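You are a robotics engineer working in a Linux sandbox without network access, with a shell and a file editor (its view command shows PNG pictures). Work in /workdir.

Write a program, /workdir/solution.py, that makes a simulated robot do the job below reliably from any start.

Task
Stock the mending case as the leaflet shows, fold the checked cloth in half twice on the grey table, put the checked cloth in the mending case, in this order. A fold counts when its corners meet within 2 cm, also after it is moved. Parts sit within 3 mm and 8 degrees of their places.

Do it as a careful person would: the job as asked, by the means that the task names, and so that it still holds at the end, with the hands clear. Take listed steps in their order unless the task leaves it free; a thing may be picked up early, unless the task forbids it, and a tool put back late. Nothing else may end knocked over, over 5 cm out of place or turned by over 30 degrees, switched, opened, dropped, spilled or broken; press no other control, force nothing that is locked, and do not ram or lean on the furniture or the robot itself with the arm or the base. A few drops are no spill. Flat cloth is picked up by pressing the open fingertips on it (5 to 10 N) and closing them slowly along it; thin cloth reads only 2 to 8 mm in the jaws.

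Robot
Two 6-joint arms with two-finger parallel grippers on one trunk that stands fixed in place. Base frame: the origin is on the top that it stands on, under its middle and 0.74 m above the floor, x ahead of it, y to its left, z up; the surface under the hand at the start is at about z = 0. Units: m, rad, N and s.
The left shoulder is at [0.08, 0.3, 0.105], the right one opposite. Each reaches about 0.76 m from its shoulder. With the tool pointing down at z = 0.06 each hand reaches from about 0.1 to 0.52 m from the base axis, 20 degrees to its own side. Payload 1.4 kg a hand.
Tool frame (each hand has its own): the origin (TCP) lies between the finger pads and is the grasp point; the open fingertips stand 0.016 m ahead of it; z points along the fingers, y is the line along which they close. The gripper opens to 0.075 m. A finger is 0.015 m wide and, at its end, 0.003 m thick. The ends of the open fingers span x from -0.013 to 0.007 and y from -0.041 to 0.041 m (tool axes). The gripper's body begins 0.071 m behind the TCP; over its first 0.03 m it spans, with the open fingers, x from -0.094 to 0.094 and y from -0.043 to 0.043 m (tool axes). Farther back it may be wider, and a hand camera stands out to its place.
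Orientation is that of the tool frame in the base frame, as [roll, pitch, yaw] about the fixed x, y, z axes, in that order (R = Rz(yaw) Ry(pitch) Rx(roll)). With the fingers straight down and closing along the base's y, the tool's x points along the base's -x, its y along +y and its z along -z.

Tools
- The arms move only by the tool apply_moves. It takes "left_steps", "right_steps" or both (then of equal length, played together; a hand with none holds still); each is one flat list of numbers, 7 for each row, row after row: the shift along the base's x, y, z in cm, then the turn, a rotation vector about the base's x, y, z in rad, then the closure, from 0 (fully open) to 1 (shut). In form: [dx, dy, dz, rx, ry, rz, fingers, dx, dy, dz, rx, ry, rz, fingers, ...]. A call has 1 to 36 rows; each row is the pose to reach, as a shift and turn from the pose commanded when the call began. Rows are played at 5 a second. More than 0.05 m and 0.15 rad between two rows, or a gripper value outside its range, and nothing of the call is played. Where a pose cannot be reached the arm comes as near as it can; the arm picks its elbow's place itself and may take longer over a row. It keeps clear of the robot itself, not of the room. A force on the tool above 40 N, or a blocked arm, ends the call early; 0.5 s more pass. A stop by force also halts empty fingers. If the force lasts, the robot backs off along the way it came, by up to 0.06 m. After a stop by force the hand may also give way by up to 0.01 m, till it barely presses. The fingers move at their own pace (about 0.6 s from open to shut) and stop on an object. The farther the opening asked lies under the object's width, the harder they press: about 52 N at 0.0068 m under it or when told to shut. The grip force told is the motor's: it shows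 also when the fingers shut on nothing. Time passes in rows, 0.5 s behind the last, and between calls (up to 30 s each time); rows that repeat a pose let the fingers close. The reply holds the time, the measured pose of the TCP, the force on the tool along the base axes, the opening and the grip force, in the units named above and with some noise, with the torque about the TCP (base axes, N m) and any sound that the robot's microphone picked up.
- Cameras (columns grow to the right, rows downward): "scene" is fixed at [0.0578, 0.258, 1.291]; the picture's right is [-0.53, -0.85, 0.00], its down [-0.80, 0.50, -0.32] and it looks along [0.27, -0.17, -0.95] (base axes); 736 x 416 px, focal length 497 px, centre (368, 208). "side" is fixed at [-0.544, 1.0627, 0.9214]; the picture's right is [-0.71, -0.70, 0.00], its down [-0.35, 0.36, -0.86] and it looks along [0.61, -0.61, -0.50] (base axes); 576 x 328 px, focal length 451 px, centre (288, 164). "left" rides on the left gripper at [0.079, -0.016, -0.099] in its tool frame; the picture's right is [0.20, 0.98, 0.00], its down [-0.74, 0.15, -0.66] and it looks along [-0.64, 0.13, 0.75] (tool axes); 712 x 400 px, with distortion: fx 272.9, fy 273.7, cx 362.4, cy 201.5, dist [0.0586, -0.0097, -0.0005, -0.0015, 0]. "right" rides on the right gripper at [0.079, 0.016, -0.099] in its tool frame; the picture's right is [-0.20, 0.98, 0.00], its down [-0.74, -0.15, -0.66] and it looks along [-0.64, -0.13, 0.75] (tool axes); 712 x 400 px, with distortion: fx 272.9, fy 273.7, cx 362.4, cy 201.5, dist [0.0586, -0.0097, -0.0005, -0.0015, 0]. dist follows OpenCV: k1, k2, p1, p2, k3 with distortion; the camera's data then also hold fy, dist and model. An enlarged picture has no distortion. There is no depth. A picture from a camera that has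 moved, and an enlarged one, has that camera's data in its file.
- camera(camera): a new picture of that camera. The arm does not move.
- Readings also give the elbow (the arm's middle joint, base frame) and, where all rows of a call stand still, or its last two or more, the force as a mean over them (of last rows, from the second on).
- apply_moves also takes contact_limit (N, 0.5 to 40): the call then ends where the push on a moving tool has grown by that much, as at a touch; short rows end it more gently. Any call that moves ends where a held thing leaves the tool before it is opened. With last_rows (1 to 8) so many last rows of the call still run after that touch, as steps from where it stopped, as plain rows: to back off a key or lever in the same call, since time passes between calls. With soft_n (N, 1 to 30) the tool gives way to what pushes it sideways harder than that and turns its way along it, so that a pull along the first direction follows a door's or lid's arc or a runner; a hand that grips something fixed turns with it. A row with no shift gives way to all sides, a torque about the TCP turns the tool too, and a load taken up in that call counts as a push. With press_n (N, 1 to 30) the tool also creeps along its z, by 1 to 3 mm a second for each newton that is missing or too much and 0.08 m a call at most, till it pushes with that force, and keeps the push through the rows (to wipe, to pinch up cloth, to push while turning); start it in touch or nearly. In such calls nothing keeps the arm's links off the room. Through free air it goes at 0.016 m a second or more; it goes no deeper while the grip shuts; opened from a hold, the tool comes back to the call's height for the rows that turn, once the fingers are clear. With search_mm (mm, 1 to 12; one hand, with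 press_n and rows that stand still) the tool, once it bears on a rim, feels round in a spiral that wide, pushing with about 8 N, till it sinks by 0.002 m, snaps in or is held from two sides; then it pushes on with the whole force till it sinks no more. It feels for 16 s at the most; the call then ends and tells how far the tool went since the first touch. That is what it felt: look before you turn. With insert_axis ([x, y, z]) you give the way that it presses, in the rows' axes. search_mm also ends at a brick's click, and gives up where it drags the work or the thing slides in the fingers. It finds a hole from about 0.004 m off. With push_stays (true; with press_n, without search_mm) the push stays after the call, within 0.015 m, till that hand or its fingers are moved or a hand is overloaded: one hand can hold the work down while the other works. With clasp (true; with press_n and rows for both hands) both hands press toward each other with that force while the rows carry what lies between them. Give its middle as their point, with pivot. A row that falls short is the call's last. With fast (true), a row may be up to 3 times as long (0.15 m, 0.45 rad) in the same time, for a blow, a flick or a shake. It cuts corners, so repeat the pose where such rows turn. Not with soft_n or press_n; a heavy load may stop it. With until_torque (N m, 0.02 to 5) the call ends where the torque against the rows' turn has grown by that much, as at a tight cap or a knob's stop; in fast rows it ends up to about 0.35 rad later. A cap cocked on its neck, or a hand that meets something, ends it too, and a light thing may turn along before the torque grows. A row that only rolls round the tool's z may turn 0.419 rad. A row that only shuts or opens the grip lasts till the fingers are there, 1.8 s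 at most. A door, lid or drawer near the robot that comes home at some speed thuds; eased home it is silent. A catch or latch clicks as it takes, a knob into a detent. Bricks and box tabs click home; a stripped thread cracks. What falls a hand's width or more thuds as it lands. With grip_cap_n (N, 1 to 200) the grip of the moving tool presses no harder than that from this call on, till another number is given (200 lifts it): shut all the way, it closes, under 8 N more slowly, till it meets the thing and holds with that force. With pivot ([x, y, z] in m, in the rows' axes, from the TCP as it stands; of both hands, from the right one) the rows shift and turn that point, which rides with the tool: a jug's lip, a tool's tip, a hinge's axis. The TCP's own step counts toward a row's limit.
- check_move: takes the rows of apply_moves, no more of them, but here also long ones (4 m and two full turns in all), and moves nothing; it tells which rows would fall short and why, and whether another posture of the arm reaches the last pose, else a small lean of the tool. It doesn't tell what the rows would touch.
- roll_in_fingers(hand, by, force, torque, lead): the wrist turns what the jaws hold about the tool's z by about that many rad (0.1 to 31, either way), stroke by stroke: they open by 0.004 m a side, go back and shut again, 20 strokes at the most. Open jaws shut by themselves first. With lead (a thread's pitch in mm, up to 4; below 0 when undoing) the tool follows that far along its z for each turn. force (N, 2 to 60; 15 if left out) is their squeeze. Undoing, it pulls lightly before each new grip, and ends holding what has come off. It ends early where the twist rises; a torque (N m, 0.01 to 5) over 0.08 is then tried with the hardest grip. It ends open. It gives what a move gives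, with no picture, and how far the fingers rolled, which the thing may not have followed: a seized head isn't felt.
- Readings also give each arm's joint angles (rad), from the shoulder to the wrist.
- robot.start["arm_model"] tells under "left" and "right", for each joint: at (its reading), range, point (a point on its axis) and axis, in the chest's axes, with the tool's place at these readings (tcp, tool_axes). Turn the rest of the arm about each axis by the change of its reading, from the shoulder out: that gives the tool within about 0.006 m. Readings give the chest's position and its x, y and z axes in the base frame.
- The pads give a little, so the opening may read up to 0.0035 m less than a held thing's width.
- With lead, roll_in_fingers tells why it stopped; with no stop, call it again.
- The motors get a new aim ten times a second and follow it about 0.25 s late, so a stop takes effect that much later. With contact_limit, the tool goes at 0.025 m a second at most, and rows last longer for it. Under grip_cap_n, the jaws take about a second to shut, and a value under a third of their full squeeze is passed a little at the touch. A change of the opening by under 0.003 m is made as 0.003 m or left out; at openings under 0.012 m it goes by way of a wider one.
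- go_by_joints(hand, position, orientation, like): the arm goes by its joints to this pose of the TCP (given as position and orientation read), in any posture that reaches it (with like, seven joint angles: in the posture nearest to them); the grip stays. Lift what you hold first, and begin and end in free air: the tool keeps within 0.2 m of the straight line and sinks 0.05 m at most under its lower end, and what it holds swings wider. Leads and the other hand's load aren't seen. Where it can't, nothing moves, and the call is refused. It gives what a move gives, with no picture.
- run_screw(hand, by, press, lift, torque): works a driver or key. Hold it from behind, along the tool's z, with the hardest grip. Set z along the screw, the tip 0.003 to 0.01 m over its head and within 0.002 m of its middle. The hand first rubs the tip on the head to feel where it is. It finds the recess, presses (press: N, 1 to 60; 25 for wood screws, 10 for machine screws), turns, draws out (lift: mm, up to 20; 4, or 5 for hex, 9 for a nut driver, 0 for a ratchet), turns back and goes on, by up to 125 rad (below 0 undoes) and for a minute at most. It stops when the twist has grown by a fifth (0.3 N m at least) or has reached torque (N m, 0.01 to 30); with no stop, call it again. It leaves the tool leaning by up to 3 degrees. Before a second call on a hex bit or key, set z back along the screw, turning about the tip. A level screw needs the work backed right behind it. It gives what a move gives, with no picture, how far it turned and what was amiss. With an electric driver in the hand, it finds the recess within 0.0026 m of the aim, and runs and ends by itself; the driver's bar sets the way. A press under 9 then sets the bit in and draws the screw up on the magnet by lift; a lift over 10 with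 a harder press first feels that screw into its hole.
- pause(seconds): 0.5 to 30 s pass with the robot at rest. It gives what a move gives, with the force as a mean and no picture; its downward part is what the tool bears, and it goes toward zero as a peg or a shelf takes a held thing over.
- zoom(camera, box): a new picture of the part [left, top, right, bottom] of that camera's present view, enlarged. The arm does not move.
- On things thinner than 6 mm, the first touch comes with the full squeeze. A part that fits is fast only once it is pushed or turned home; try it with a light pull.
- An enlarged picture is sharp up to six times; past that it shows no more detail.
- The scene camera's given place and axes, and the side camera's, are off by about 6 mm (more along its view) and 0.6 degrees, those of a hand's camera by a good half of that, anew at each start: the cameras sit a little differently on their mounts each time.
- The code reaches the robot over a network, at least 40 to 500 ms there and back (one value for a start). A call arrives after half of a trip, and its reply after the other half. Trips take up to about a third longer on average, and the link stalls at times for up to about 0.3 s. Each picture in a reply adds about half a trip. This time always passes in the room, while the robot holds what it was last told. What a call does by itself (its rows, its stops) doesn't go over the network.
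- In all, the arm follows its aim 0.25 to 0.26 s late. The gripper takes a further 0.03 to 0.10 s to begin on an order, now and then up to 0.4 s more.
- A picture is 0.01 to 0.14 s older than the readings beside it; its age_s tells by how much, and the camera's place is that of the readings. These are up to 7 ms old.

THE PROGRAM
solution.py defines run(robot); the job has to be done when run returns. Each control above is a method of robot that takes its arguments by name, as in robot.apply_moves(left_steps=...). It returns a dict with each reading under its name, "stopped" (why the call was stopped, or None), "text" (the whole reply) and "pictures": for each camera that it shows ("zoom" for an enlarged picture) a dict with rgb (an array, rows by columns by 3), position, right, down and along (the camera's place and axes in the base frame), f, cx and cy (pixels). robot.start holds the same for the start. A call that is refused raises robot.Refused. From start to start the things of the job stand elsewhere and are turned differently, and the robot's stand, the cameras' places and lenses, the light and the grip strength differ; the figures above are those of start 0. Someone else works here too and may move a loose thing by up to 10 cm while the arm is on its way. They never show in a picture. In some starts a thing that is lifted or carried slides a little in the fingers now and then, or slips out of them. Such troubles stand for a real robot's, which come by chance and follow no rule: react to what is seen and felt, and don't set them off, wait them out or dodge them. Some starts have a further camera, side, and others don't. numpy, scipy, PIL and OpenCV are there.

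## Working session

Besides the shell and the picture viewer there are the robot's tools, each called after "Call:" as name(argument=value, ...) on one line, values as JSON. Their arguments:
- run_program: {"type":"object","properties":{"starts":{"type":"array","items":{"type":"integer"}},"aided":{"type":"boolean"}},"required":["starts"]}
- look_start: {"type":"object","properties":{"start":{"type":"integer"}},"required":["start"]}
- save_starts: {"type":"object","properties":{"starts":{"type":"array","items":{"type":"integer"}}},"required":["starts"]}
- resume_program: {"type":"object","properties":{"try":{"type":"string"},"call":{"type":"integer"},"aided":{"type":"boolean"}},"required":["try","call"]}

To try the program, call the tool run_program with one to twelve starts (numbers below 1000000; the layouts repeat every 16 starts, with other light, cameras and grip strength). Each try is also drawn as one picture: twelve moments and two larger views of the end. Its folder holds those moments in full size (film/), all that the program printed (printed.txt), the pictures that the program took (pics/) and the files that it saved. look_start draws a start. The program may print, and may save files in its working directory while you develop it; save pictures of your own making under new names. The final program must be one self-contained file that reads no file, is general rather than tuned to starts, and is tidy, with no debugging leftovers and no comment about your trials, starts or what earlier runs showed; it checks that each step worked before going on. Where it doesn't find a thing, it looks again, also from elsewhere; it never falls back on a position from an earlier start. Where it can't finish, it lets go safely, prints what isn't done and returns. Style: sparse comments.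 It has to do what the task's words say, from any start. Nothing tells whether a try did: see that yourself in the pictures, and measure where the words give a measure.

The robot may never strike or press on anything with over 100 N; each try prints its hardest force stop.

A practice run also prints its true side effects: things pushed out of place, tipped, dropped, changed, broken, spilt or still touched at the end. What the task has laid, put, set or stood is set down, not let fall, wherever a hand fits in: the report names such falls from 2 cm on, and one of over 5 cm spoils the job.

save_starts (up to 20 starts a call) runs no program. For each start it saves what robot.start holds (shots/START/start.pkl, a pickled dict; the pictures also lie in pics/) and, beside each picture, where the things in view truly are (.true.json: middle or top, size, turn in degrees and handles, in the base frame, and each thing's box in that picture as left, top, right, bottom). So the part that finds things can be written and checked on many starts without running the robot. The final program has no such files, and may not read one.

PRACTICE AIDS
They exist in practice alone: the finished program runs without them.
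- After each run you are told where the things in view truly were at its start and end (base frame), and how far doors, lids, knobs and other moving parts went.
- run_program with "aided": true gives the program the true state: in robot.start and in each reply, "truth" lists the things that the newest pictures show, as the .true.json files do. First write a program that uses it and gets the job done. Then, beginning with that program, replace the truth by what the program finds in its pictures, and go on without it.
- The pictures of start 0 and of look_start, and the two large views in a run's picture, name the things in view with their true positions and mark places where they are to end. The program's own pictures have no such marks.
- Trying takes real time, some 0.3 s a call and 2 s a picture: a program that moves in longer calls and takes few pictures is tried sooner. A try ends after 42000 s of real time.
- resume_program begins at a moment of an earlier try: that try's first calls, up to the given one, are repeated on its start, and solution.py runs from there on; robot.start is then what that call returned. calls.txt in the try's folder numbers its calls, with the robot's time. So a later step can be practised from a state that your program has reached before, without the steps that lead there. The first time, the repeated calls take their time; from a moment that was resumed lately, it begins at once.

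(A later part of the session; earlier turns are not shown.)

```bash
cd /workdir && cat > t28.py <<'E'
from devlib import *
st=state('014_start13/state_pin.pkl'); rig=st.rig; room=rig.room; room.parts=[]; room.case=None
print(room.table[:3,3],room.leaflet[:3,3])
room.table=pose([.303,-.082,0]); 
rig.reading=pickle.load(open('shots/13/start.pkl','rb'))
for a in rig.arms: a.take_reading(); a.offsets=np.zeros(6); a.root=ROOTS[a.side]; a.opening=.075
a=rig.right
print(a.clearance([a.tool]), rig.left.clearance([rig.left.tool]))
joints = np.array([[swing, *posture, 0, 0] for swing in span(1.8, .15) for posture in ((-.5, .15, -.6), (-.9, .35, -.45), (-.3, -.3, -.7), (-.5, -.7, -.9), (.1, .1, -.9))])
print(a.clearance(forward(a.root,joints)).reshape(-1,5).T.round(3))
print(place(forward(a.root,joints))[60:65])
E
python3 t28.py; grep -n "place\b *=\|^def \|^K\|^V" x/clib.py x/_ids.py | cut -c1-60; grep -n "def ready\|def tr\b\|def between\|def span\|^IDS" solution.py | cut -c1-50
```

```text
[ 0.297 -0.088  0.   ] [0.552 0.038 0.   ]
[-0.0298] [0.067]
[[ 0.067  0.067  0.067  0.067  0.067  0.067  0.067  0.067  0.067  0.067  0.067  0.067  0.067  0.067  0.067  0.067  0.067  0.067  0.067  0.067  0.067  0.067  0.044  0.006 -0.011]
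 [ 0.066  0.066  0.066  0.066  0.066  0.066  0.066  0.066  0.066  0.066  0.066  0.066  0.066  0.066  0.066  0.066  0.066  0.066  0.066  0.066  0.066  0.066  0.066  0.066  0.066]
 [ 0.067  0.067  0.067  0.067  0.067  0.067  0.067  0.067  0.067  0.067  0.067  0.067  0.067  0.067  0.067  0.067  0.067  0.067  0.067  0.067  0.067  0.067  0.051  0.015 -0.023]
 [-1.    -1.    -1.    -1.    -1.    -1.    -1.    -1.    -1.    -1.    -1.    -1.    -1.    -1.    -1.    -1.    -1.    -1.    -1.    -1.    -1.    -1.    -1.    -1.    -1.   ]
 [-0.046 -0.048 -0.048 -0.047 -0.035 -0.014  0.017  0.057  0.067  0.067  0.067  0.067  0.067  0.067  0.067  0.067  0.067  0.067  0.067  0.067  0.067  0.067  0.039  0.001 -0.03 ]]
[[ 0.3329 -0.3     0.3015]
 [ 0.2291 -0.3     0.2815]
 [ 0.3901 -0.3     0.4384]
 [ 0.2159 -0.3     0.6701]
 [ 0.4795 -0.3     0.1657]]
x/clib.py:1:K=np.array([80,80,80,10,10,10.])
x/clib.py:2:def tr(rig,tag,side=True):
x/clib.py:10:def sidepic(rig,p,r):
x/clib.py:16:def tip(tool): return apply(tool,[TIP*Z])[...,0
x/clib.py:17:def at_tip(p,M): return pose(p-M[...,:3,:3]@(TI
x/clib.py:18:def pressing(arm,tool,force):
x/clib.py:21:def options(arm,p,yaw,want=0.):
x/clib.py:26:def pair(arm,a,b,closing,wa=None,wb=None):
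x/clib.py:33:def feasible(arm,tools):
x/clib.py:39:def regress(arm):
x/clib.py:42:def pinch(rig,G,opening,force=8,rows=12,pics=Tr
x/clib.py:54:def carry(rig,W,step=.012):
x/clib.py:61:def between(A,B,s,h):
x/clib.py:63:def let_go(rig,arms,opening=.03,away=0*X):
x/clib.py:66:def aside(rig):
x/_ids.py:4:def start_id(robot):
x/_ids.py:6:def ready(robot):
86:def span(reach, step):
1593:IDS={np.float64(1688.72): 3, np.float64(1531.
1597:def ready(robot):
1607:def tr(rig,tag,side=True):
1666:def between(A,B,s,h):
```

```bash
cd /workdir && cat >> t28.py <<'E'
j=backward(a.root,a.tool)[None]; fr=links(a.root,j); hand=np.vstack([finger_balls(.075),HAND_BALLS*a.mirror])
print(j,place(a.tool))
for f,b in zip(fr,(*LINK_BALLS,hand)):
    p=apply(f,b[:,:3])[0]; d=room.distance(p)-b[:,3]; print(d.min(),p[d.argmin()])
print(self_clearance('right',j,hand), TABLE_HALF)
E
python3 t28.py | tail -7; sed -n '/^TABLE_HALF/p' src/3_room.py; sed -n '/def far_distance/,/return np.min/p' src/3_room.py
```

```text
 [ 0.4795 -0.3     0.1657]]
[[-1.3726  0.3159 -0.0693 -0.2305  0.0016 -1.36  ]] [ 0.0847 -0.643   0.1143]
0.2749872201282 [ 0.0801 -0.4     0.3559]
0.029690663120947737 [ 0.1298 -0.6473  0.3543]
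-0.029763499565646584 [ 0.1433 -0.7148  0.2792]
0.006379985493552289 [ 0.1782 -0.7091  0.1732]
[0.1768] [0.4 0.6 0. ]
TABLE_HALF = np.array([.4, .6, 0])
    def far_distance(self, points):
        """Distance to the leaflet and to the walls that may stand behind and beside the table."""
        local = apply(inverse(self.table), points)
        walls = np.minimum(TABLE_HALF[0] - local[..., 0], TABLE_HALF[1] + .035 - abs(local[..., 1]))
        if self.leaflet is None:
            return walls
        local = apply(inverse(self.leaflet), points)
        slope = unit(LEAFLET[2] - LEAFLET[1])
        local[..., 0] = local[..., 0] * slope[2] - local[..., 2] * slope[0]
        return np.minimum(walls, box_distance(local, [0, -.21, -1], [.15, .21, .29]))
```

```bash
cd /workdir && python3 - <<'E'
from ed import *
sub('5_robot.py',"np.maximum(self.clearance([start, end], held=self.held), -.01) - .002","np.maximum(self.clearance([start, end], held=self.held), [-.06, -.01]) - .002")
sub('3_room.py',"TABLE_HALF[1] + .035","TABLE_HALF[1] + .04")
import pickle
for i in range(16):
    s=pickle.load(open(f'shots/{i}/start.pkl','rb')); print(i,s['left_position'],s['right_position'],end=' | ')
E
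rm -rf runs/020_* runs/00* runs/010* runs/011* ; python3 bx.py x/clib.py x/c1.py
```

```text
0 [0.3978, 0.2942, 0.116] [0.3963, -0.2944, 0.1212] | 1 [0.3973, 0.2941, 0.1194] [0.1606, -0.5414, 0.1242] | 2 [0.3918, 0.2946, 0.1231] [0.0674, -0.5713, 0.1239] | 3 [0.397, 0.2939, 0.1138] [0.0834, -0.6418, 0.117] | 4 [0.3991, 0.2948, 0.116] [0.0851, -0.6423, 0.1291] | 5 [0.3972, 0.2946, 0.1155] [0.3981, -0.2949, 0.1205] | 6 [0.3973, 0.2944, 0.1157] [0.3981, -0.2951, 0.1201] | 7 [0.3966, 0.2947, 0.1153] [0.3982, -0.2943, 0.1204] | 8 [0.3963, 0.2947, 0.1111] [0.1416, -0.554, 0.1133] | 9 [0.3986, 0.2943, 0.1168] [0.1893, -0.6311, 0.12] | 10 [0.3969, 0.2946, 0.1142] [0.1583, -0.5399, 0.1196] | 11 [0.3984, 0.2946, 0.115] [0.3978, -0.2945, 0.12] | 12 [0.3999, 0.2953, 0.1053] [0.3959, -0.295, 0.1282] | 13 [0.3958, 0.2954, 0.1152] [0.0849, -0.6438, 0.1169] | 14 [0.3969, 0.294, 0.1153] [0.3972, -0.2945, 0.12] | 15 [0.3969, 0.2944, 0.1152] [0.3989, -0.2941, 0.1199] | 1698 lines
```

Call:
run_program(starts=[13], aided=true)

```text
start 13: the program ran to its end; ended at 243 s after 155 calls; force stops 0; side effects: none; picture: runs/021_start13/film.png
truly, at the start (base frame, m): cotton spool middle [0.056, -0.473, 0.017], turned -27.0 degrees; cotton spool middle [0.288, -0.62, 0.017], turned 107.0 degrees; cotton spool middle [0.468, -0.498, 0.017], turned 150.0 degrees; cotton spool middle [0.14, -0.47, 0.017], turned 128.0 degrees; cotton spool middle [0.198, -0.545, 0.017], turned -156.0 degrees; pin pot middle [0.396, -0.567, 0.013], turned 113.0 degrees; thimble middle [0.585, -0.343, 0.011], turned 150.0 degrees; needle tube middle [0.487, -0.581, 0.031], turned -117.0 degrees; tape measure middle [0.256, -0.475, 0.008], turned 70.0 degrees; checked cloth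 middle [0.334, 0.066, 0.001], its own corners [[0.168, 0.244, 0.002], [0.159, -0.089, 0.001], [0.491, -0.105, 0.001], [0.5, 0.229, 0.001]], 100% lying open; grey table top [0.298, -0.07, 0.0], turned -90.0 degrees; mending case top [0.391, -0.292, 0.005], turned -90.0 degrees; mending kit leaflet middle [0.613, 0.055, 0.143], turned -87.0 degrees
truly, at the end (base frame, m): cotton spool middle [0.056, -0.473, 0.017], turned -27.0 degrees; cotton spool middle [0.288, -0.62, 0.017], turned 107.0 degrees; cotton spool middle [0.468, -0.498, 0.017], turned 150.0 degrees; cotton spool middle [0.14, -0.47, 0.017], turned 128.0 degrees; cotton spool middle [0.198, -0.545, 0.017], turned -156.0 degrees; pin pot middle [0.396, -0.567, 0.013], turned 113.0 degrees; thimble middle [0.585, -0.343, 0.011], turned 150.0 degrees; needle tube middle [0.487, -0.581, 0.031], turned -117.0 degrees; tape measure middle [0.256, -0.475, 0.008], turned 70.0 degrees; checked cloth middle [0.412, -0.022, 0.005], its own corners [[0.491, -0.125, 0.001], [0.498, -0.091, 0.006], [0.485, -0.09, 0.001], [0.462, -0.115, 0.014]], 28% lying open; grey table top [0.298, -0.07, 0.0], turned -90.0 degrees; mending case top [0.391, -0.292, 0.005], turned -90.0 degrees; mending case middle [0.348, -0.292, 0.017], turned -90.0 degrees
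```

```bash
cd /workdir; cp runs/021_start13/state_rig.pkl rigs/13.pkl; W=260 ./lg 021_start13 "CLOTH|K |GAP|pair|CRASH"; cat > lp.py <<'E'
"""lp.py RUN cols width lo hi [camera] : montage of pictures by file number"""
import glob,sys,json,cv2
from mont import mont
ims=[]
for d in sys.argv[1].split(','):
  for f in sorted(glob.glob(f'/workdir/runs/{d}/pics/*_zoom.png'),key=lambda f:(f.split('/')[-3],int(f.split('/')[-1].split('_')[0]))):
    ims.append(f)
by={}
for f in ims: by.setdefault(f.split('/')[-3],[]).append(f)
out=[]
for k,fs in sorted(by.items(),key=lambda kv:int(kv[0].split('start')[1])):
    for a in sys.argv[4:]:
        sel=eval(f'fs[{a}]'); 
        for f in ([sel] if isinstance(sel,str) else sel):
            im=cv2.imread(f); cv2.putText(im,k.split('start')[1]+f':{fs.index(f)-len(fs)}',(3,24),0,.8,(0,255,255),2); out.append(im)
mont(out,'v/a.png',int(sys.argv[2]),int(sys.argv[3]))
E
python3 lp.py 021_start13 4 480 -24:
```

```text
86 129s CLOTH start [[168, 244, 2], [159, -89, 1], [491, -105, 1], [500, 229, 1]] box [[168, 244], [159, -89], [491, -105], [500, 229]] 0.002 1.0
91 134s CLOTH flat [[168, 244, 2], [159, -89, 1], [491, -105, 1], [500, 229, 1]] box [[168, 244], [159, -89], [491, -105], [500, 229]] 0.002 1.0
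91 134s pair left 0.0 [-0.1473 -0.4612 1.0655 -0.5779 -0.008 -1.6715] [-0.0774 0.682 -0.178 -0.4783 -0.0099 -1.6016]
91 134s pair right 0.1 [1.1698 0.2264 0.4543 -0.6756 -0.0084 -0.3543] [0.5467 0.8946 -0.5952 -0.3463 -0.0867 -0.9749]
99 151s K left [-0.0678 -1.2285 -1.9914 0.0955 0.3987 0.0794] [0.0016 0.0146 0.0237 0.0027 -0.0331 -0.0058] tip [186.5 223.3 0.1]
99 151s K right [0.1462 -2.4287 -2.0663 0.2417 0.1791 0.0044] [0.0013 0.0251 0.0248 -0.0308 -0.007 0.0012] tip [180.4 -67.2 1.1]
102 166s GAP 2.2 2.2
105 170s CLOTH lifted [[217, 239, 49], [200, -86, 45], [479, -104, 1], [486, 230, 1]] box [[212, 236], [200, -86], [479, -104], [486, 230]] 0.06 0.88
110 174s CLOTH top [[327, 231, 137], [310, -91, 135], [480, -104, 1], [484, 230, 1]] box [[484, 230], [314, 229], [307, -103], [480, -104]] 0.149 0.57
113 179s CLOTH down [[469, 224, 19], [452, -100, 15], [485, -104, 1], [483, 230, 1]] box [[483, 230], [343, 223], [335, -108], [485, -104]] 0.03 0.48
125 194s CLOTH fold1 [[510, 222, 12], [487, -105, 16], [485, -104, 1], [483, 230, 1]] box [[343, 223], [333, -107], [487, -105], [510, 222]] 0.018 0.51
126 194s pair left 0.4 [-0.2059 0.6666 -0.1509 -0.489 -0.0065 -0.1558] [-0.8502 0.8877 -0.5336 -0.6145 -0.2727 -0.762 ]
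133 208s K left [0.2788 -2.9693 -1.8024 0.216 0.1709 0.0311] [-0.0023 0.0323 0.0216 -0.0273 -0.0112 -0.0028] tip [427.3 202.2 -1.3]
135 214s GAP 4.0
138 217s CLOTH lifted [[496, 203, 69], [487, -91, 16], [485, -90, 1], [463, 203, 59]] box [[353, 217], [333, -92], [487, -91], [496, 203]] 0.069 0.45
142 221s CLOTH top [[494, 69, 163], [487, -91, 16], [485, -90, 1], [461, 93, 141]] box [[346, 99], [333, -92], [487, -91], [498, 78]] 0.163 0.29
145 226s CLOTH down [[477, -64, 71], [490, -91, 15], [485, -90, 1], [448, -49, 45]] box [[493, 57], [330, 57], [333, -91], [490, -91]] 0.071 0.24
154 242s CLOTH fold2 [[491, -125, 1], [498, -91, 6], [485, -90, 1], [462, -115, 14]] box [[493, 59], [330, 57], [339, -105], [491, -125]] 0.034 0.28
```

View /workdir/v/a.png

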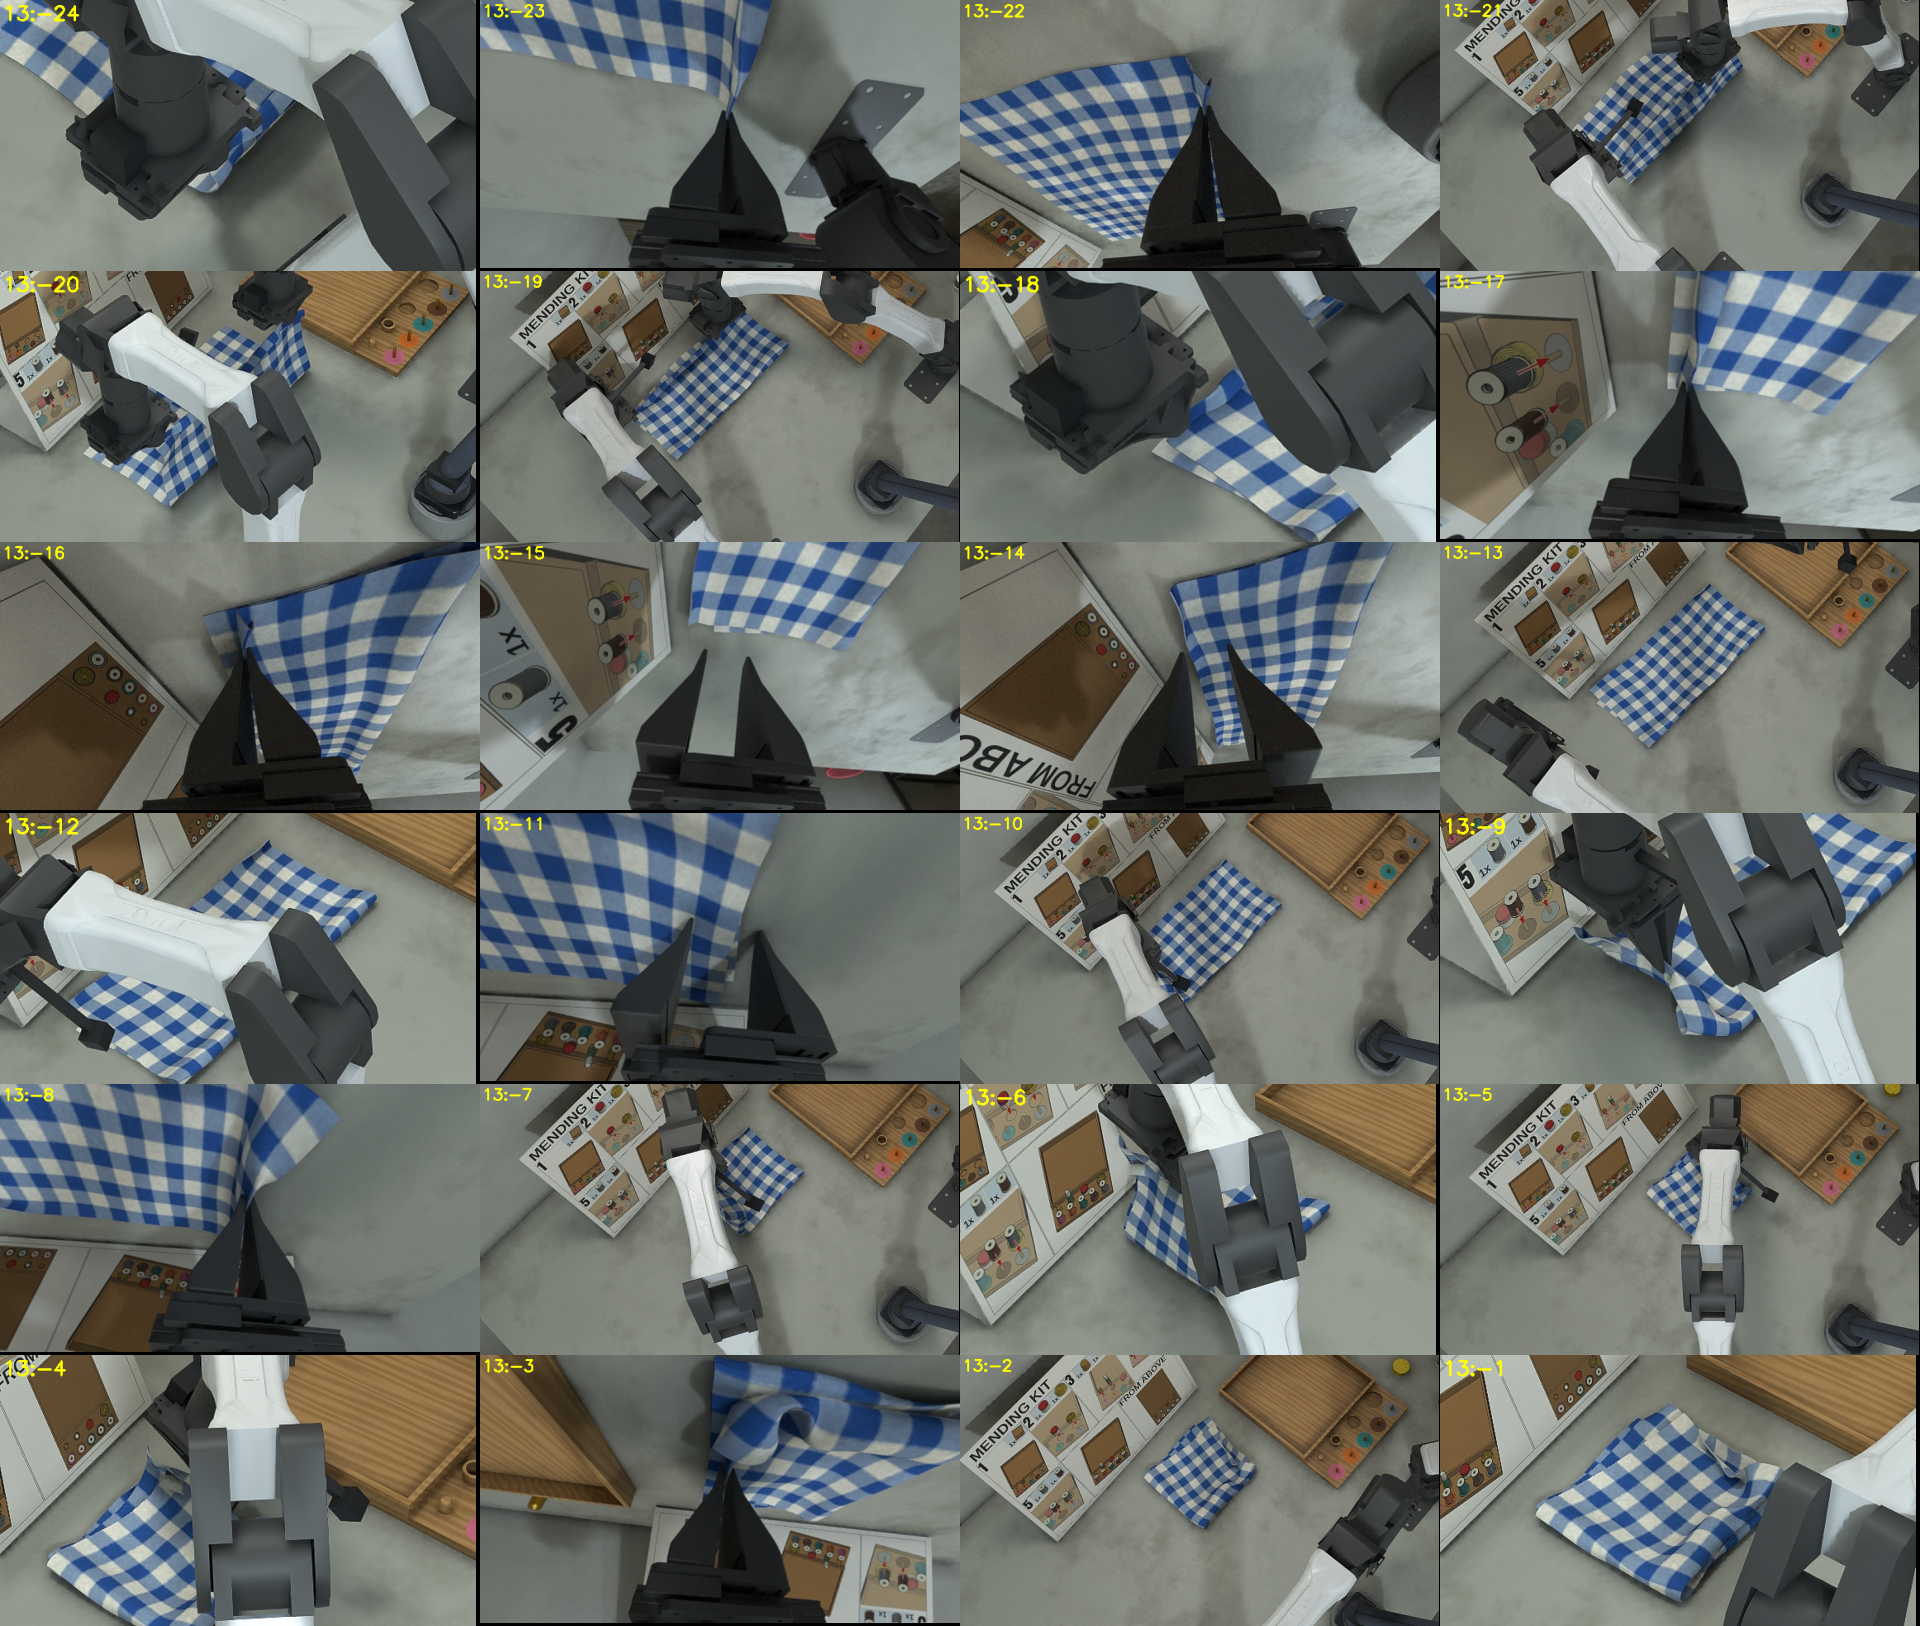

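```bash
cd /workdir && cat > x/c1.py <<'E'
# closing (0 across the edge, 1 along it), opening, inset across, inset along, hem
V={13:(0,.05,.02,.045,.03),29:(0,.04,.008,.045,.02),45:(0,.03,.025,.045,.03),61:(1,.04,.016,.06,.016),77:(1,.025,.016,.06,.016),93:(0,.03,.005,.02,.015)}
def quad(C):
    C=flat(np.array(C)); m=C.mean(0); e=np.roll(C,-1,0)-C; u=unit(e[unit(e)[:,0].argmax()]); v=np.cross(Z,u)
    return [C[((C-m)@d).argmax()] for d in (v-u,-v-u,u+v,u-v)]
def run(robot):
  try:
    n,rig=ready(robot); L,R=rig.arms; kind,op,ia,ib,hem=V[n]
    tr(rig,'start'); aside(rig); c=tr(rig,'flat'); C=flat(np.array(c['own_corners'])); m=C.mean(0)
    I=[((C-m)@d).argmax() for d in (Y-X,-Y-X,X+Y,X-Y)]; nl,nr,fl,fr=C[I]
    u=unit(fl+fr-nl-nr); v=np.cross(Z,u); G={};B={}
    for a,p,q,s in ((L,nl,fl,-1),(R,nr,fr,1)):
        G[a],B[a]=pair(a,p+u*ia+s*v*ib,q-u*hem+s*v*(ib+kind*op/2*0),heading([u,v,u+s*v][kind]))
    pinch(rig,G,op,pics=False)
    carry(rig,{a:[between(G[a],B[a],.12,.04),between(G[a],B[a],.5,.125),between(G[a],B[a],.9,.045)] for a in G}); c=tr(rig,'near'); C2=flat(np.array(c['own_corners']))
    B={L:shifted(B[L],(C2-C)[I[2]]),R:shifted(B[R],(C2-C)[I[3]])}
    carry(rig,{a:[between(G[a],B[a],1,.01)] for a in G}); tr(rig,'down'); L.look(); R.look()
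    let_go(rig,G); aside(rig); c=tr(rig,'fold1')
    nl,nr,fl,fr=quad(c['corners']); C=flat(np.array(c['own_corners']))
    p,q=(nl+fl)/2,(nr+fr)/2; u=unit(q-p); v=np.cross(Z,u)
    g,b=pair(L,p+u*(ia+.003),q-u*hem,heading([u,v,u][kind]))
    def watch(p):
        T=R.viewpoints(p,(.2,.3),1500,.03); E=place(T@R.mount); ok=(E[:,1]<-.2)&(T[:,1,3]<-.19); T,E=T[ok],E[ok]
        R.go_to_any(T[np.argsort(E[:,2]+E[:,0])])
    R.stand_aside(grid(np.linspace(.1,.55,8), np.linspace(-.3,.35,12), [0]))
    pinch(rig,{L:g},op,pics=False)
    carry(rig,{L:[between(g,b,.12,.04),between(g,b,.5,.12),between(g,b,.9,.045)]}); c=tr(rig,'near'); C2=flat(np.array(c['own_corners']))
    b=shifted(b,(C2-C)[I[3]])
    carry(rig,{L:[between(g,b,1,.014)]}); tr(rig,'down'); L.look()
    let_go(rig,[L]); aside(rig); c=tr(rig,'fold2'); sidepic(rig,np.array(c['centre']),.12)
    nl,nr,fl,fr=quad(c['corners']); p=(nr+fr)/2; u=unit(nr+fr-nl-fl); v=np.cross(Z,u)
    mid=apply(rig.room.case,TRAY_MIDDLE)
    g,_=pair(R,p-u*(ia+.008),p-u*(ia+.008),heading([u,v,u][kind])); b=at_tip(mid-Y*(.083-hem),g)
    pinch(rig,{R:g},op,pics=False)
    carry(rig,{R:[between(g,b,.05,.06),between(g,b,.5,.08)]}); tr(rig,'mid'); sidepic(rig,tip(R.tool),.12)
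    carry(rig,{R:[between(g,b,.9,.06),between(g,b,1,.02)]}); R.look()
    let_go(rig,[R]); aside(rig); c=tr(rig,'end'); sidepic(rig,np.array(c['centre']),.12)
  except Exception: dev('CRASH',traceback.format_exc()[-700:])
E
python3 bx.py x/clib.py x/c1.py
```

```text
1711 lines
```

Call:
run_program(starts=[13,29,45,61,77,93], aided=true)

```text
start 13: the program ran to its end; ended at 156 s after 76 calls; force stops 0; side effects: none; picture: runs/022_start13/film.png
truly, at the start (base frame, m): cotton spool middle [0.056, -0.473, 0.017], turned -27.0 degrees; cotton spool middle [0.288, -0.62, 0.017], turned 107.0 degrees; cotton spool middle [0.468, -0.498, 0.017], turned 150.0 degrees; cotton spool middle [0.14, -0.47, 0.017], turned 128.0 degrees; cotton spool middle [0.198, -0.545, 0.017], turned -156.0 degrees; pin pot middle [0.396, -0.567, 0.013], turned 113.0 degrees; thimble middle [0.585, -0.343, 0.011], turned 150.0 degrees; needle tube middle [0.487, -0.581, 0.031], turned -117.0 degrees; tape measure middle [0.256, -0.475, 0.008], turned 70.0 degrees; checked cloth middle [0.334, 0.066, 0.001], its own corners [[0.168, 0.244, 0.002], [0.159, -0.089, 0.001], [0.491, -0.105, 0.001], [0.5, 0.229, 0.001]], 100% lying open; grey table top [0.298, -0.07, 0.0], turned -90.0 degrees; mending case top [0.391, -0.292, 0.005], turned -90.0 degrees; mending kit leaflet middle [0.613, 0.055, 0.143], turned -87.0 degrees
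truly, at the end (base frame, m): cotton spool middle [0.056, -0.473, 0.017], turned -27.0 degrees; cotton spool middle [0.288, -0.62, 0.017], turned 107.0 degrees; cotton spool middle [0.468, -0.498, 0.017], turned 150.0 degrees; cotton spool middle [0.14, -0.47, 0.017], turned 128.0 degrees; cotton spool middle [0.198, -0.545, 0.017], turned -156.0 degrees; pin pot middle [0.396, -0.567, 0.013], turned 113.0 degrees; thimble middle [0.585, -0.343, 0.011], turned 150.0 degrees; needle tube middle [0.487, -0.581, 0.031], turned -117.0 degrees; tape measure middle [0.256, -0.475, 0.008], turned 70.0 degrees; checked cloth middle [0.394, -0.231, 0.011], its own corners [[0.477, -0.39, 0.009], [0.471, -0.129, 0.003], [0.465, -0.125, 0.001], [0.462, -0.391, 0.012]], 45% lying open; grey table top [0.298, -0.07, 0.0], turned -90.0 degrees; mending case top [0.391, -0.292, 0.005], turned -90.0 degrees; mending case middle [0.348, -0.292, 0.017], turned -90.0 degrees; mending kit leaflet middle [0.613, 0.055, 0.143], turned -87.0 degrees

start 29: the program ran to its end; ended at 146 s after 94 calls; force stops 0; side effects: none; picture: runs/022_start29/film.png
truly, at the start (base frame, m): cotton spool middle [0.056, -0.473, 0.017], turned -27.0 degrees; cotton spool middle [0.288, -0.62, 0.017], turned 107.0 degrees; cotton spool middle [0.468, -0.498, 0.017], turned 150.0 degrees; cotton spool middle [0.14, -0.47, 0.017], turned 128.0 degrees; cotton spool middle [0.198, -0.545, 0.017], turned -156.0 degrees; pin pot middle [0.396, -0.567, 0.013], turned 113.0 degrees; thimble middle [0.585, -0.343, 0.011], turned 150.0 degrees; needle tube middle [0.487, -0.581, 0.031], turned -117.0 degrees; tape measure middle [0.256, -0.475, 0.008], turned 70.0 degrees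; checked cloth middle [0.334, 0.066, 0.001], its own corners [[0.168, 0.244, 0.002], [0.159, -0.089, 0.001], [0.491, -0.105, 0.001], [0.5, 0.229, 0.001]], 100% lying open; grey table top [0.298, -0.07, 0.0], turned -90.0 degrees; mending case top [0.391, -0.292, 0.005], turned -90.0 degrees; mending kit leaflet middle [0.613, 0.055, 0.143], turned -87.0 degrees
truly, at the end (base frame, m): cotton spool middle [0.056, -0.473, 0.017], turned -27.0 degrees; cotton spool middle [0.288, -0.62, 0.017], turned 107.0 degrees; cotton spool middle [0.468, -0.498, 0.017], turned 150.0 degrees; cotton spool middle [0.14, -0.47, 0.017], turned 128.0 degrees; cotton spool middle [0.198, -0.545, 0.017], turned -156.0 degrees; pin pot middle [0.396, -0.567, 0.013], turned 113.0 degrees; thimble middle [0.585, -0.343, 0.011], turned 150.0 degrees; needle tube middle [0.487, -0.581, 0.031], turned -117.0 degrees; tape measure middle [0.256, -0.475, 0.008], turned 70.0 degrees; checked cloth middle [0.334, 0.066, 0.001], its own corners [[0.168, 0.244, 0.002], [0.159, -0.089, 0.001], [0.491, -0.105, 0.001], [0.5, 0.229, 0.001]], 100% lying open; grey table top [0.298, -0.07, 0.0], turned -90.0 degrees; mending case top [0.391, -0.292, 0.005], turned -90.0 degrees; mending case middle [0.348, -0.292, 0.017], turned -90.0 degrees

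start 45: the program ran to its end; ended at 259 s after 157 calls; force stops 0; side effects: none; picture: runs/022_start45/film.png
truly, at the start (base frame, m): cotton spool middle [0.056, -0.473, 0.017], turned -27.0 degrees; cotton spool middle [0.288, -0.62, 0.017], turned 107.0 degrees; cotton spool middle [0.468, -0.498, 0.017], turned 150.0 degrees; cotton spool middle [0.14, -0.47, 0.017], turned 128.0 degrees; cotton spool middle [0.198, -0.545, 0.017], turned -156.0 degrees; pin pot middle [0.396, -0.567, 0.013], turned 113.0 degrees; thimble middle [0.585, -0.343, 0.011], turned 150.0 degrees; needle tube middle [0.487, -0.581, 0.031], turned -117.0 degrees; tape measure middle [0.256, -0.475, 0.008], turned 70.0 degrees; checked cloth middle [0.334, 0.066, 0.001], its own corners [[0.168, 0.244, 0.002], [0.159, -0.089, 0.001], [0.491, -0.105, 0.001], [0.5, 0.229, 0.001]], 100% lying open; grey table top [0.298, -0.07, 0.0], turned -90.0 degrees; mending case top [0.391, -0.292, 0.005], turned -90.0 degrees; mending kit leaflet middle [0.613, 0.055, 0.143], turned -87.0 degrees
truly, at the end (base frame, m): cotton spool middle [0.056, -0.473, 0.017], turned -27.0 degrees; cotton spool middle [0.288, -0.62, 0.017], turned 107.0 degrees; cotton spool middle [0.468, -0.498, 0.017], turned 150.0 degrees; cotton spool middle [0.14, -0.47, 0.017], turned 128.0 degrees; cotton spool middle [0.198, -0.545, 0.017], turned -156.0 degrees; pin pot middle [0.396, -0.567, 0.013], turned 113.0 degrees; thimble middle [0.585, -0.343, 0.011], turned 150.0 degrees; needle tube middle [0.487, -0.581, 0.031], turned -117.0 degrees; tape measure middle [0.256, -0.475, 0.008], turned 70.0 degrees; checked cloth middle [0.377, -0.182, 0.019], its own corners [[0.321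, -0.272, 0.006], [0.249, -0.111, 0.001], [0.476, -0.119, 0.001], [0.501, -0.219, 0.018]], 36% lying open; grey table top [0.298, -0.07, 0.0], turned -90.0 degrees; mending case top [0.391, -0.292, 0.005], turned -90.0 degrees; mending case middle [0.348, -0.292, 0.017], turned -90.0 degrees; mending kit leaflet middle [0.613, 0.055, 0.143], turned -87.0 degrees

start 61: the program ran to its end; ended at 267 s after 156 calls; force stops 0; side effects: none; picture: runs/022_start61/film.png
truly, at the start (base frame, m): cotton spool middle [0.056, -0.473, 0.017], turned -27.0 degrees; cotton spool middle [0.288, -0.62, 0.017], turned 107.0 degrees; cotton spool middle [0.468, -0.498, 0.017], turned 150.0 degrees; cotton spool middle [0.14, -0.47, 0.017], turned 128.0 degrees; cotton spool middle [0.198, -0.545, 0.017], turned -156.0 degrees; pin pot middle [0.396, -0.567, 0.013], turned 113.0 degrees; thimble middle [0.585, -0.343, 0.011], turned 150.0 degrees; needle tube middle [0.487, -0.581, 0.031], turned -117.0 degrees; tape measure middle [0.256, -0.475, 0.008], turned 70.0 degrees; checked cloth middle [0.334, 0.066, 0.001], its own corners [[0.168, 0.244, 0.002], [0.159, -0.089, 0.001], [0.491, -0.105, 0.001], [0.5, 0.229, 0.001]], 100% lying open; grey table top [0.298, -0.07, 0.0], turned -90.0 degrees; mending case top [0.391, -0.292, 0.005], turned -90.0 degrees; mending kit leaflet middle [0.613, 0.055, 0.143], turned -87.0 degrees
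truly, at the end (base frame, m): cotton spool middle [0.056, -0.473, 0.017], turned -27.0 degrees; cotton spool middle [0.288, -0.62, 0.017], turned 107.0 degrees; cotton spool middle [0.468, -0.498, 0.017], turned 150.0 degrees; cotton spool middle [0.14, -0.47, 0.017], turned 128.0 degrees; cotton spool middle [0.198, -0.545, 0.017], turned -156.0 degrees; pin pot middle [0.396, -0.567, 0.013], turned 113.0 degrees; thimble middle [0.585, -0.343, 0.011], turned 150.0 degrees; needle tube middle [0.487, -0.581, 0.031], turned -117.0 degrees; tape measure middle [0.256, -0.475, 0.008], turned 70.0 degrees; checked cloth middle [0.422, -0.245, 0.018], its own corners [[0.371, -0.384, 0.036], [0.45, -0.168, 0.001], [0.483, -0.11, 0.001], [0.418, -0.275, 0.007]], 32% lying open; grey table top [0.298, -0.07, 0.0], turned -90.0 degrees; mending case top [0.391, -0.292, 0.005], turned -90.0 degrees; mending case middle [0.348, -0.292, 0.017], turned -90.0 degrees; mending kit leaflet middle [0.613, 0.055, 0.143], turned -87.0 degrees

start 77: the program ran to its end; ended at 145 s after 98 calls; force stops 0; side effects: pressing cloth is still touched; picture: runs/022_start77/film.png
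truly, at the start (base frame, m): cotton spool middle [0.056, -0.473, 0.017], turned -27.0 degrees; cotton spool middle [0.288, -0.62, 0.017], turned 107.0 degrees; cotton spool middle [0.468, -0.498, 0.017], turned 150.0 degrees; cotton spool middle [0.14, -0.47, 0.017], turned 128.0 degrees; cotton spool middle [0.198, -0.545, 0.017], turned -156.0 degrees; pin pot middle [0.396, -0.567, 0.013], turned 113.0 degrees; thimble middle [0.585, -0.343, 0.011], turned 150.0 degrees; needle tube middle [0.487, -0.581, 0.031], turned -117.0 degrees; tape measure middle [0.256, -0.475, 0.008], turned 70.0 degrees; checked cloth middle [0.334, 0.066, 0.001], its own corners [[0.168, 0.244, 0.002], [0.159, -0.089, 0.001], [0.491, -0.105, 0.001], [0.5, 0.229, 0.001]], 100% lying open; grey table top [0.298, -0.07, 0.0], turned -90.0 degrees; mending case top [0.391, -0.292, 0.005], turned -90.0 degrees; mending kit leaflet middle [0.613, 0.055, 0.143], turned -87.0 degrees
truly, at the end (base frame, m): cotton spool middle [0.056, -0.473, 0.017], turned -27.0 degrees; cotton spool middle [0.288, -0.62, 0.017], turned 107.0 degrees; cotton spool middle [0.468, -0.498, 0.017], turned 150.0 degrees; cotton spool middle [0.14, -0.47, 0.017], turned 128.0 degrees; cotton spool middle [0.198, -0.545, 0.017], turned -156.0 degrees; pin pot middle [0.396, -0.567, 0.013], turned 113.0 degrees; thimble middle [0.585, -0.343, 0.011], turned 150.0 degrees; needle tube middle [0.487, -0.581, 0.031], turned -117.0 degrees; tape measure middle [0.256, -0.475, 0.008], turned 70.0 degrees; checked cloth middle [0.334, 0.066, 0.001], its own corners [[0.166, 0.237, 0.002], [0.158, -0.084, 0.001], [0.491, -0.105, 0.001], [0.499, 0.229, 0.001]], 100% lying open; grey table top [0.298, -0.07, 0.0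], turned -90.0 degrees; mending case top [0.391, -0.292, 0.005], turned -90.0 degrees; mending case middle [0.348, -0.292, 0.017], turned -90.0 degrees; mending kit leaflet middle [0.613, 0.055, 0.143], turned -87.0 degrees

start 93: the program ran to its end; ended at 262 s after 160 calls; force stops 0; side effects: none; picture: runs/022_start93/film.png
truly, at the start (base frame, m): cotton spool middle [0.056, -0.473, 0.017], turned -27.0 degrees; cotton spool middle [0.288, -0.62, 0.017], turned 107.0 degrees; cotton spool middle [0.468, -0.498, 0.017], turned 150.0 degrees; cotton spool middle [0.14, -0.47, 0.017], turned 128.0 degrees; cotton spool middle [0.198, -0.545, 0.017], turned -156.0 degrees; pin pot middle [0.396, -0.567, 0.013], turned 113.0 degrees; thimble middle [0.585, -0.343, 0.011], turned 150.0 degrees; needle tube middle [0.487, -0.581, 0.031], turned -117.0 degrees; tape measure middle [0.256, -0.475, 0.008], turned 70.0 degrees; checked cloth middle [0.334, 0.066, 0.001], its own corners [[0.168, 0.244, 0.002], [0.159, -0.089, 0.001], [0.491, -0.105, 0.001], [0.5, 0.229, 0.001]], 100% lying open; grey table top [0.298, -0.07, 0.0], turned -90.0 degrees; mending case top [0.391, -0.292, 0.005], turned -90.0 degrees; mending kit leaflet middle [0.613, 0.055, 0.143], turned -87.0 degrees
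truly, at the end (base frame, m): cotton spool middle [0.056, -0.473, 0.017], turned -27.0 degrees; cotton spool middle [0.288, -0.62, 0.017], turned 107.0 degrees; cotton spool middle [0.468, -0.498, 0.017], turned 150.0 degrees; cotton spool middle [0.14, -0.47, 0.017], turned 128.0 degrees; cotton spool middle [0.198, -0.545, 0.017], turned -156.0 degrees; pin pot middle [0.396, -0.567, 0.013], turned 113.0 degrees; thimble middle [0.585, -0.343, 0.011], turned 150.0 degrees; needle tube middle [0.487, -0.581, 0.031], turned -117.0 degrees; tape measure middle [0.256, -0.475, 0.008], turned 70.0 degrees; checked cloth middle [0.377, -0.23, 0.014], its own corners [[0.335, -0.236, 0.009], [0.206, -0.164, 0.001], [0.525, -0.124, 0.001], [0.39, -0.249, 0.007]], 65% lying open; grey table top [0.298, -0.07, 0.0], turned -90.0 degrees; mending case top [0.391, -0.292, 0.005], turned -90.0 degrees; mending case middle [0.348, -0.292, 0.017], turned -90.0 degrees; mending kit leaflet middle [0.613, 0.055, 0.143], turned -87.0 degrees
```

```bash
cd /workdir; for n in 29 45 61 77 93; do cp runs/022_start$n/state_rig.pkl rigs/$n.pkl; done; cat > cl.py <<'E'
"""cl.py RUN [tags]: cloth log"""
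import glob,sys,re
for d in sorted(glob.glob(f'/workdir/runs/{sys.argv[1]}*'),key=lambda d:int(re.findall(r'\d+',d)[-1])):
    print('==',d.split('start')[-1]); t=open(d+'/log.txt').read()
    for l in t.splitlines():
        w=l.split()
        if len(w)>3 and w[2]=='CLOTH' and re.match(sys.argv[2] if sys.argv[2:] else '.',w[3]): print(w[0],w[3],re.sub(r', ',',',l[l.index('[['):l.index(']]')+2]),*w[-2:])
        elif len(w)>2 and w[2] in('GAP','NOTE'): print(*w[2:])
    if 'CRASH' in t: print(t.strip().splitlines()[-1])
E
python3 cl.py 022 'fold|end'; python3 lp.py 022_start13,022_start45,022_start61,022_start93 6 330 -15 -14 -13 -9 -8 -7 -6 -5 -4 -3 -2 -1
```

```text
== 13
GAP 2.2 2.2
33 fold1 [[493,217,9],[481,-104,6],[474,-109,1],[478,225,1]] 0.017 0.52
GAP 4.2
55 fold2 [[473,-107,7],[480,-94,2],[473,-97,1],[460,-100,14]] 0.028 0.27
GAP 6.2
75 end [[477,-390,9],[471,-129,3],[465,-125,1],[462,-391,12]] 0.031 0.45
== 29
<run_path>.Trouble: the right arm has no free way
== 45
GAP 2.6 1.4
114 fold1 [[448,240,3],[237,44,1],[483,-90,1],[482,244,1]] 0.024 0.57
GAP 1.9
136 fold2 [[426,-66,3],[238,53,1],[483,-82,1],[528,65,2]] 0.041 0.39
GAP 1.0
156 end [[321,-272,6],[249,-111,1],[476,-119,1],[501,-219,18]] 0.055 0.36
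== 61
GAP 2.1 2.1
113 fold1 [[443,178,5],[443,-74,3],[491,-105,1],[494,227,1]] 0.028 0.43
GAP 2.1
135 fold2 [[420,-120,36],[445,-77,3],[491,-105,1],[464,12,12]] 0.047 0.23
GAP 4.5
155 end [[371,-384,36],[450,-168,1],[483,-110,1],[418,-275,7]] 0.049 0.32
== 77
<run_path>.Stopped: stopped in row 5 (left hand): the held thing left the tool; the commanded pose is now the measured one
== 93
GAP 1.5 1.7
116 fold1 [[164,240,2],[155,-89,1],[486,-103,1],[492,230,1]] 0.004 1.0
GAP 1.7
138 fold2 [[292,46,14],[156,-74,1],[488,-88,1],[337,34,7]] 0.035 0.45
GAP 3.4
159 end [[335,-236,9],[206,-164,1],[525,-124,1],[390,-249,7]] 0.053 0.65
```

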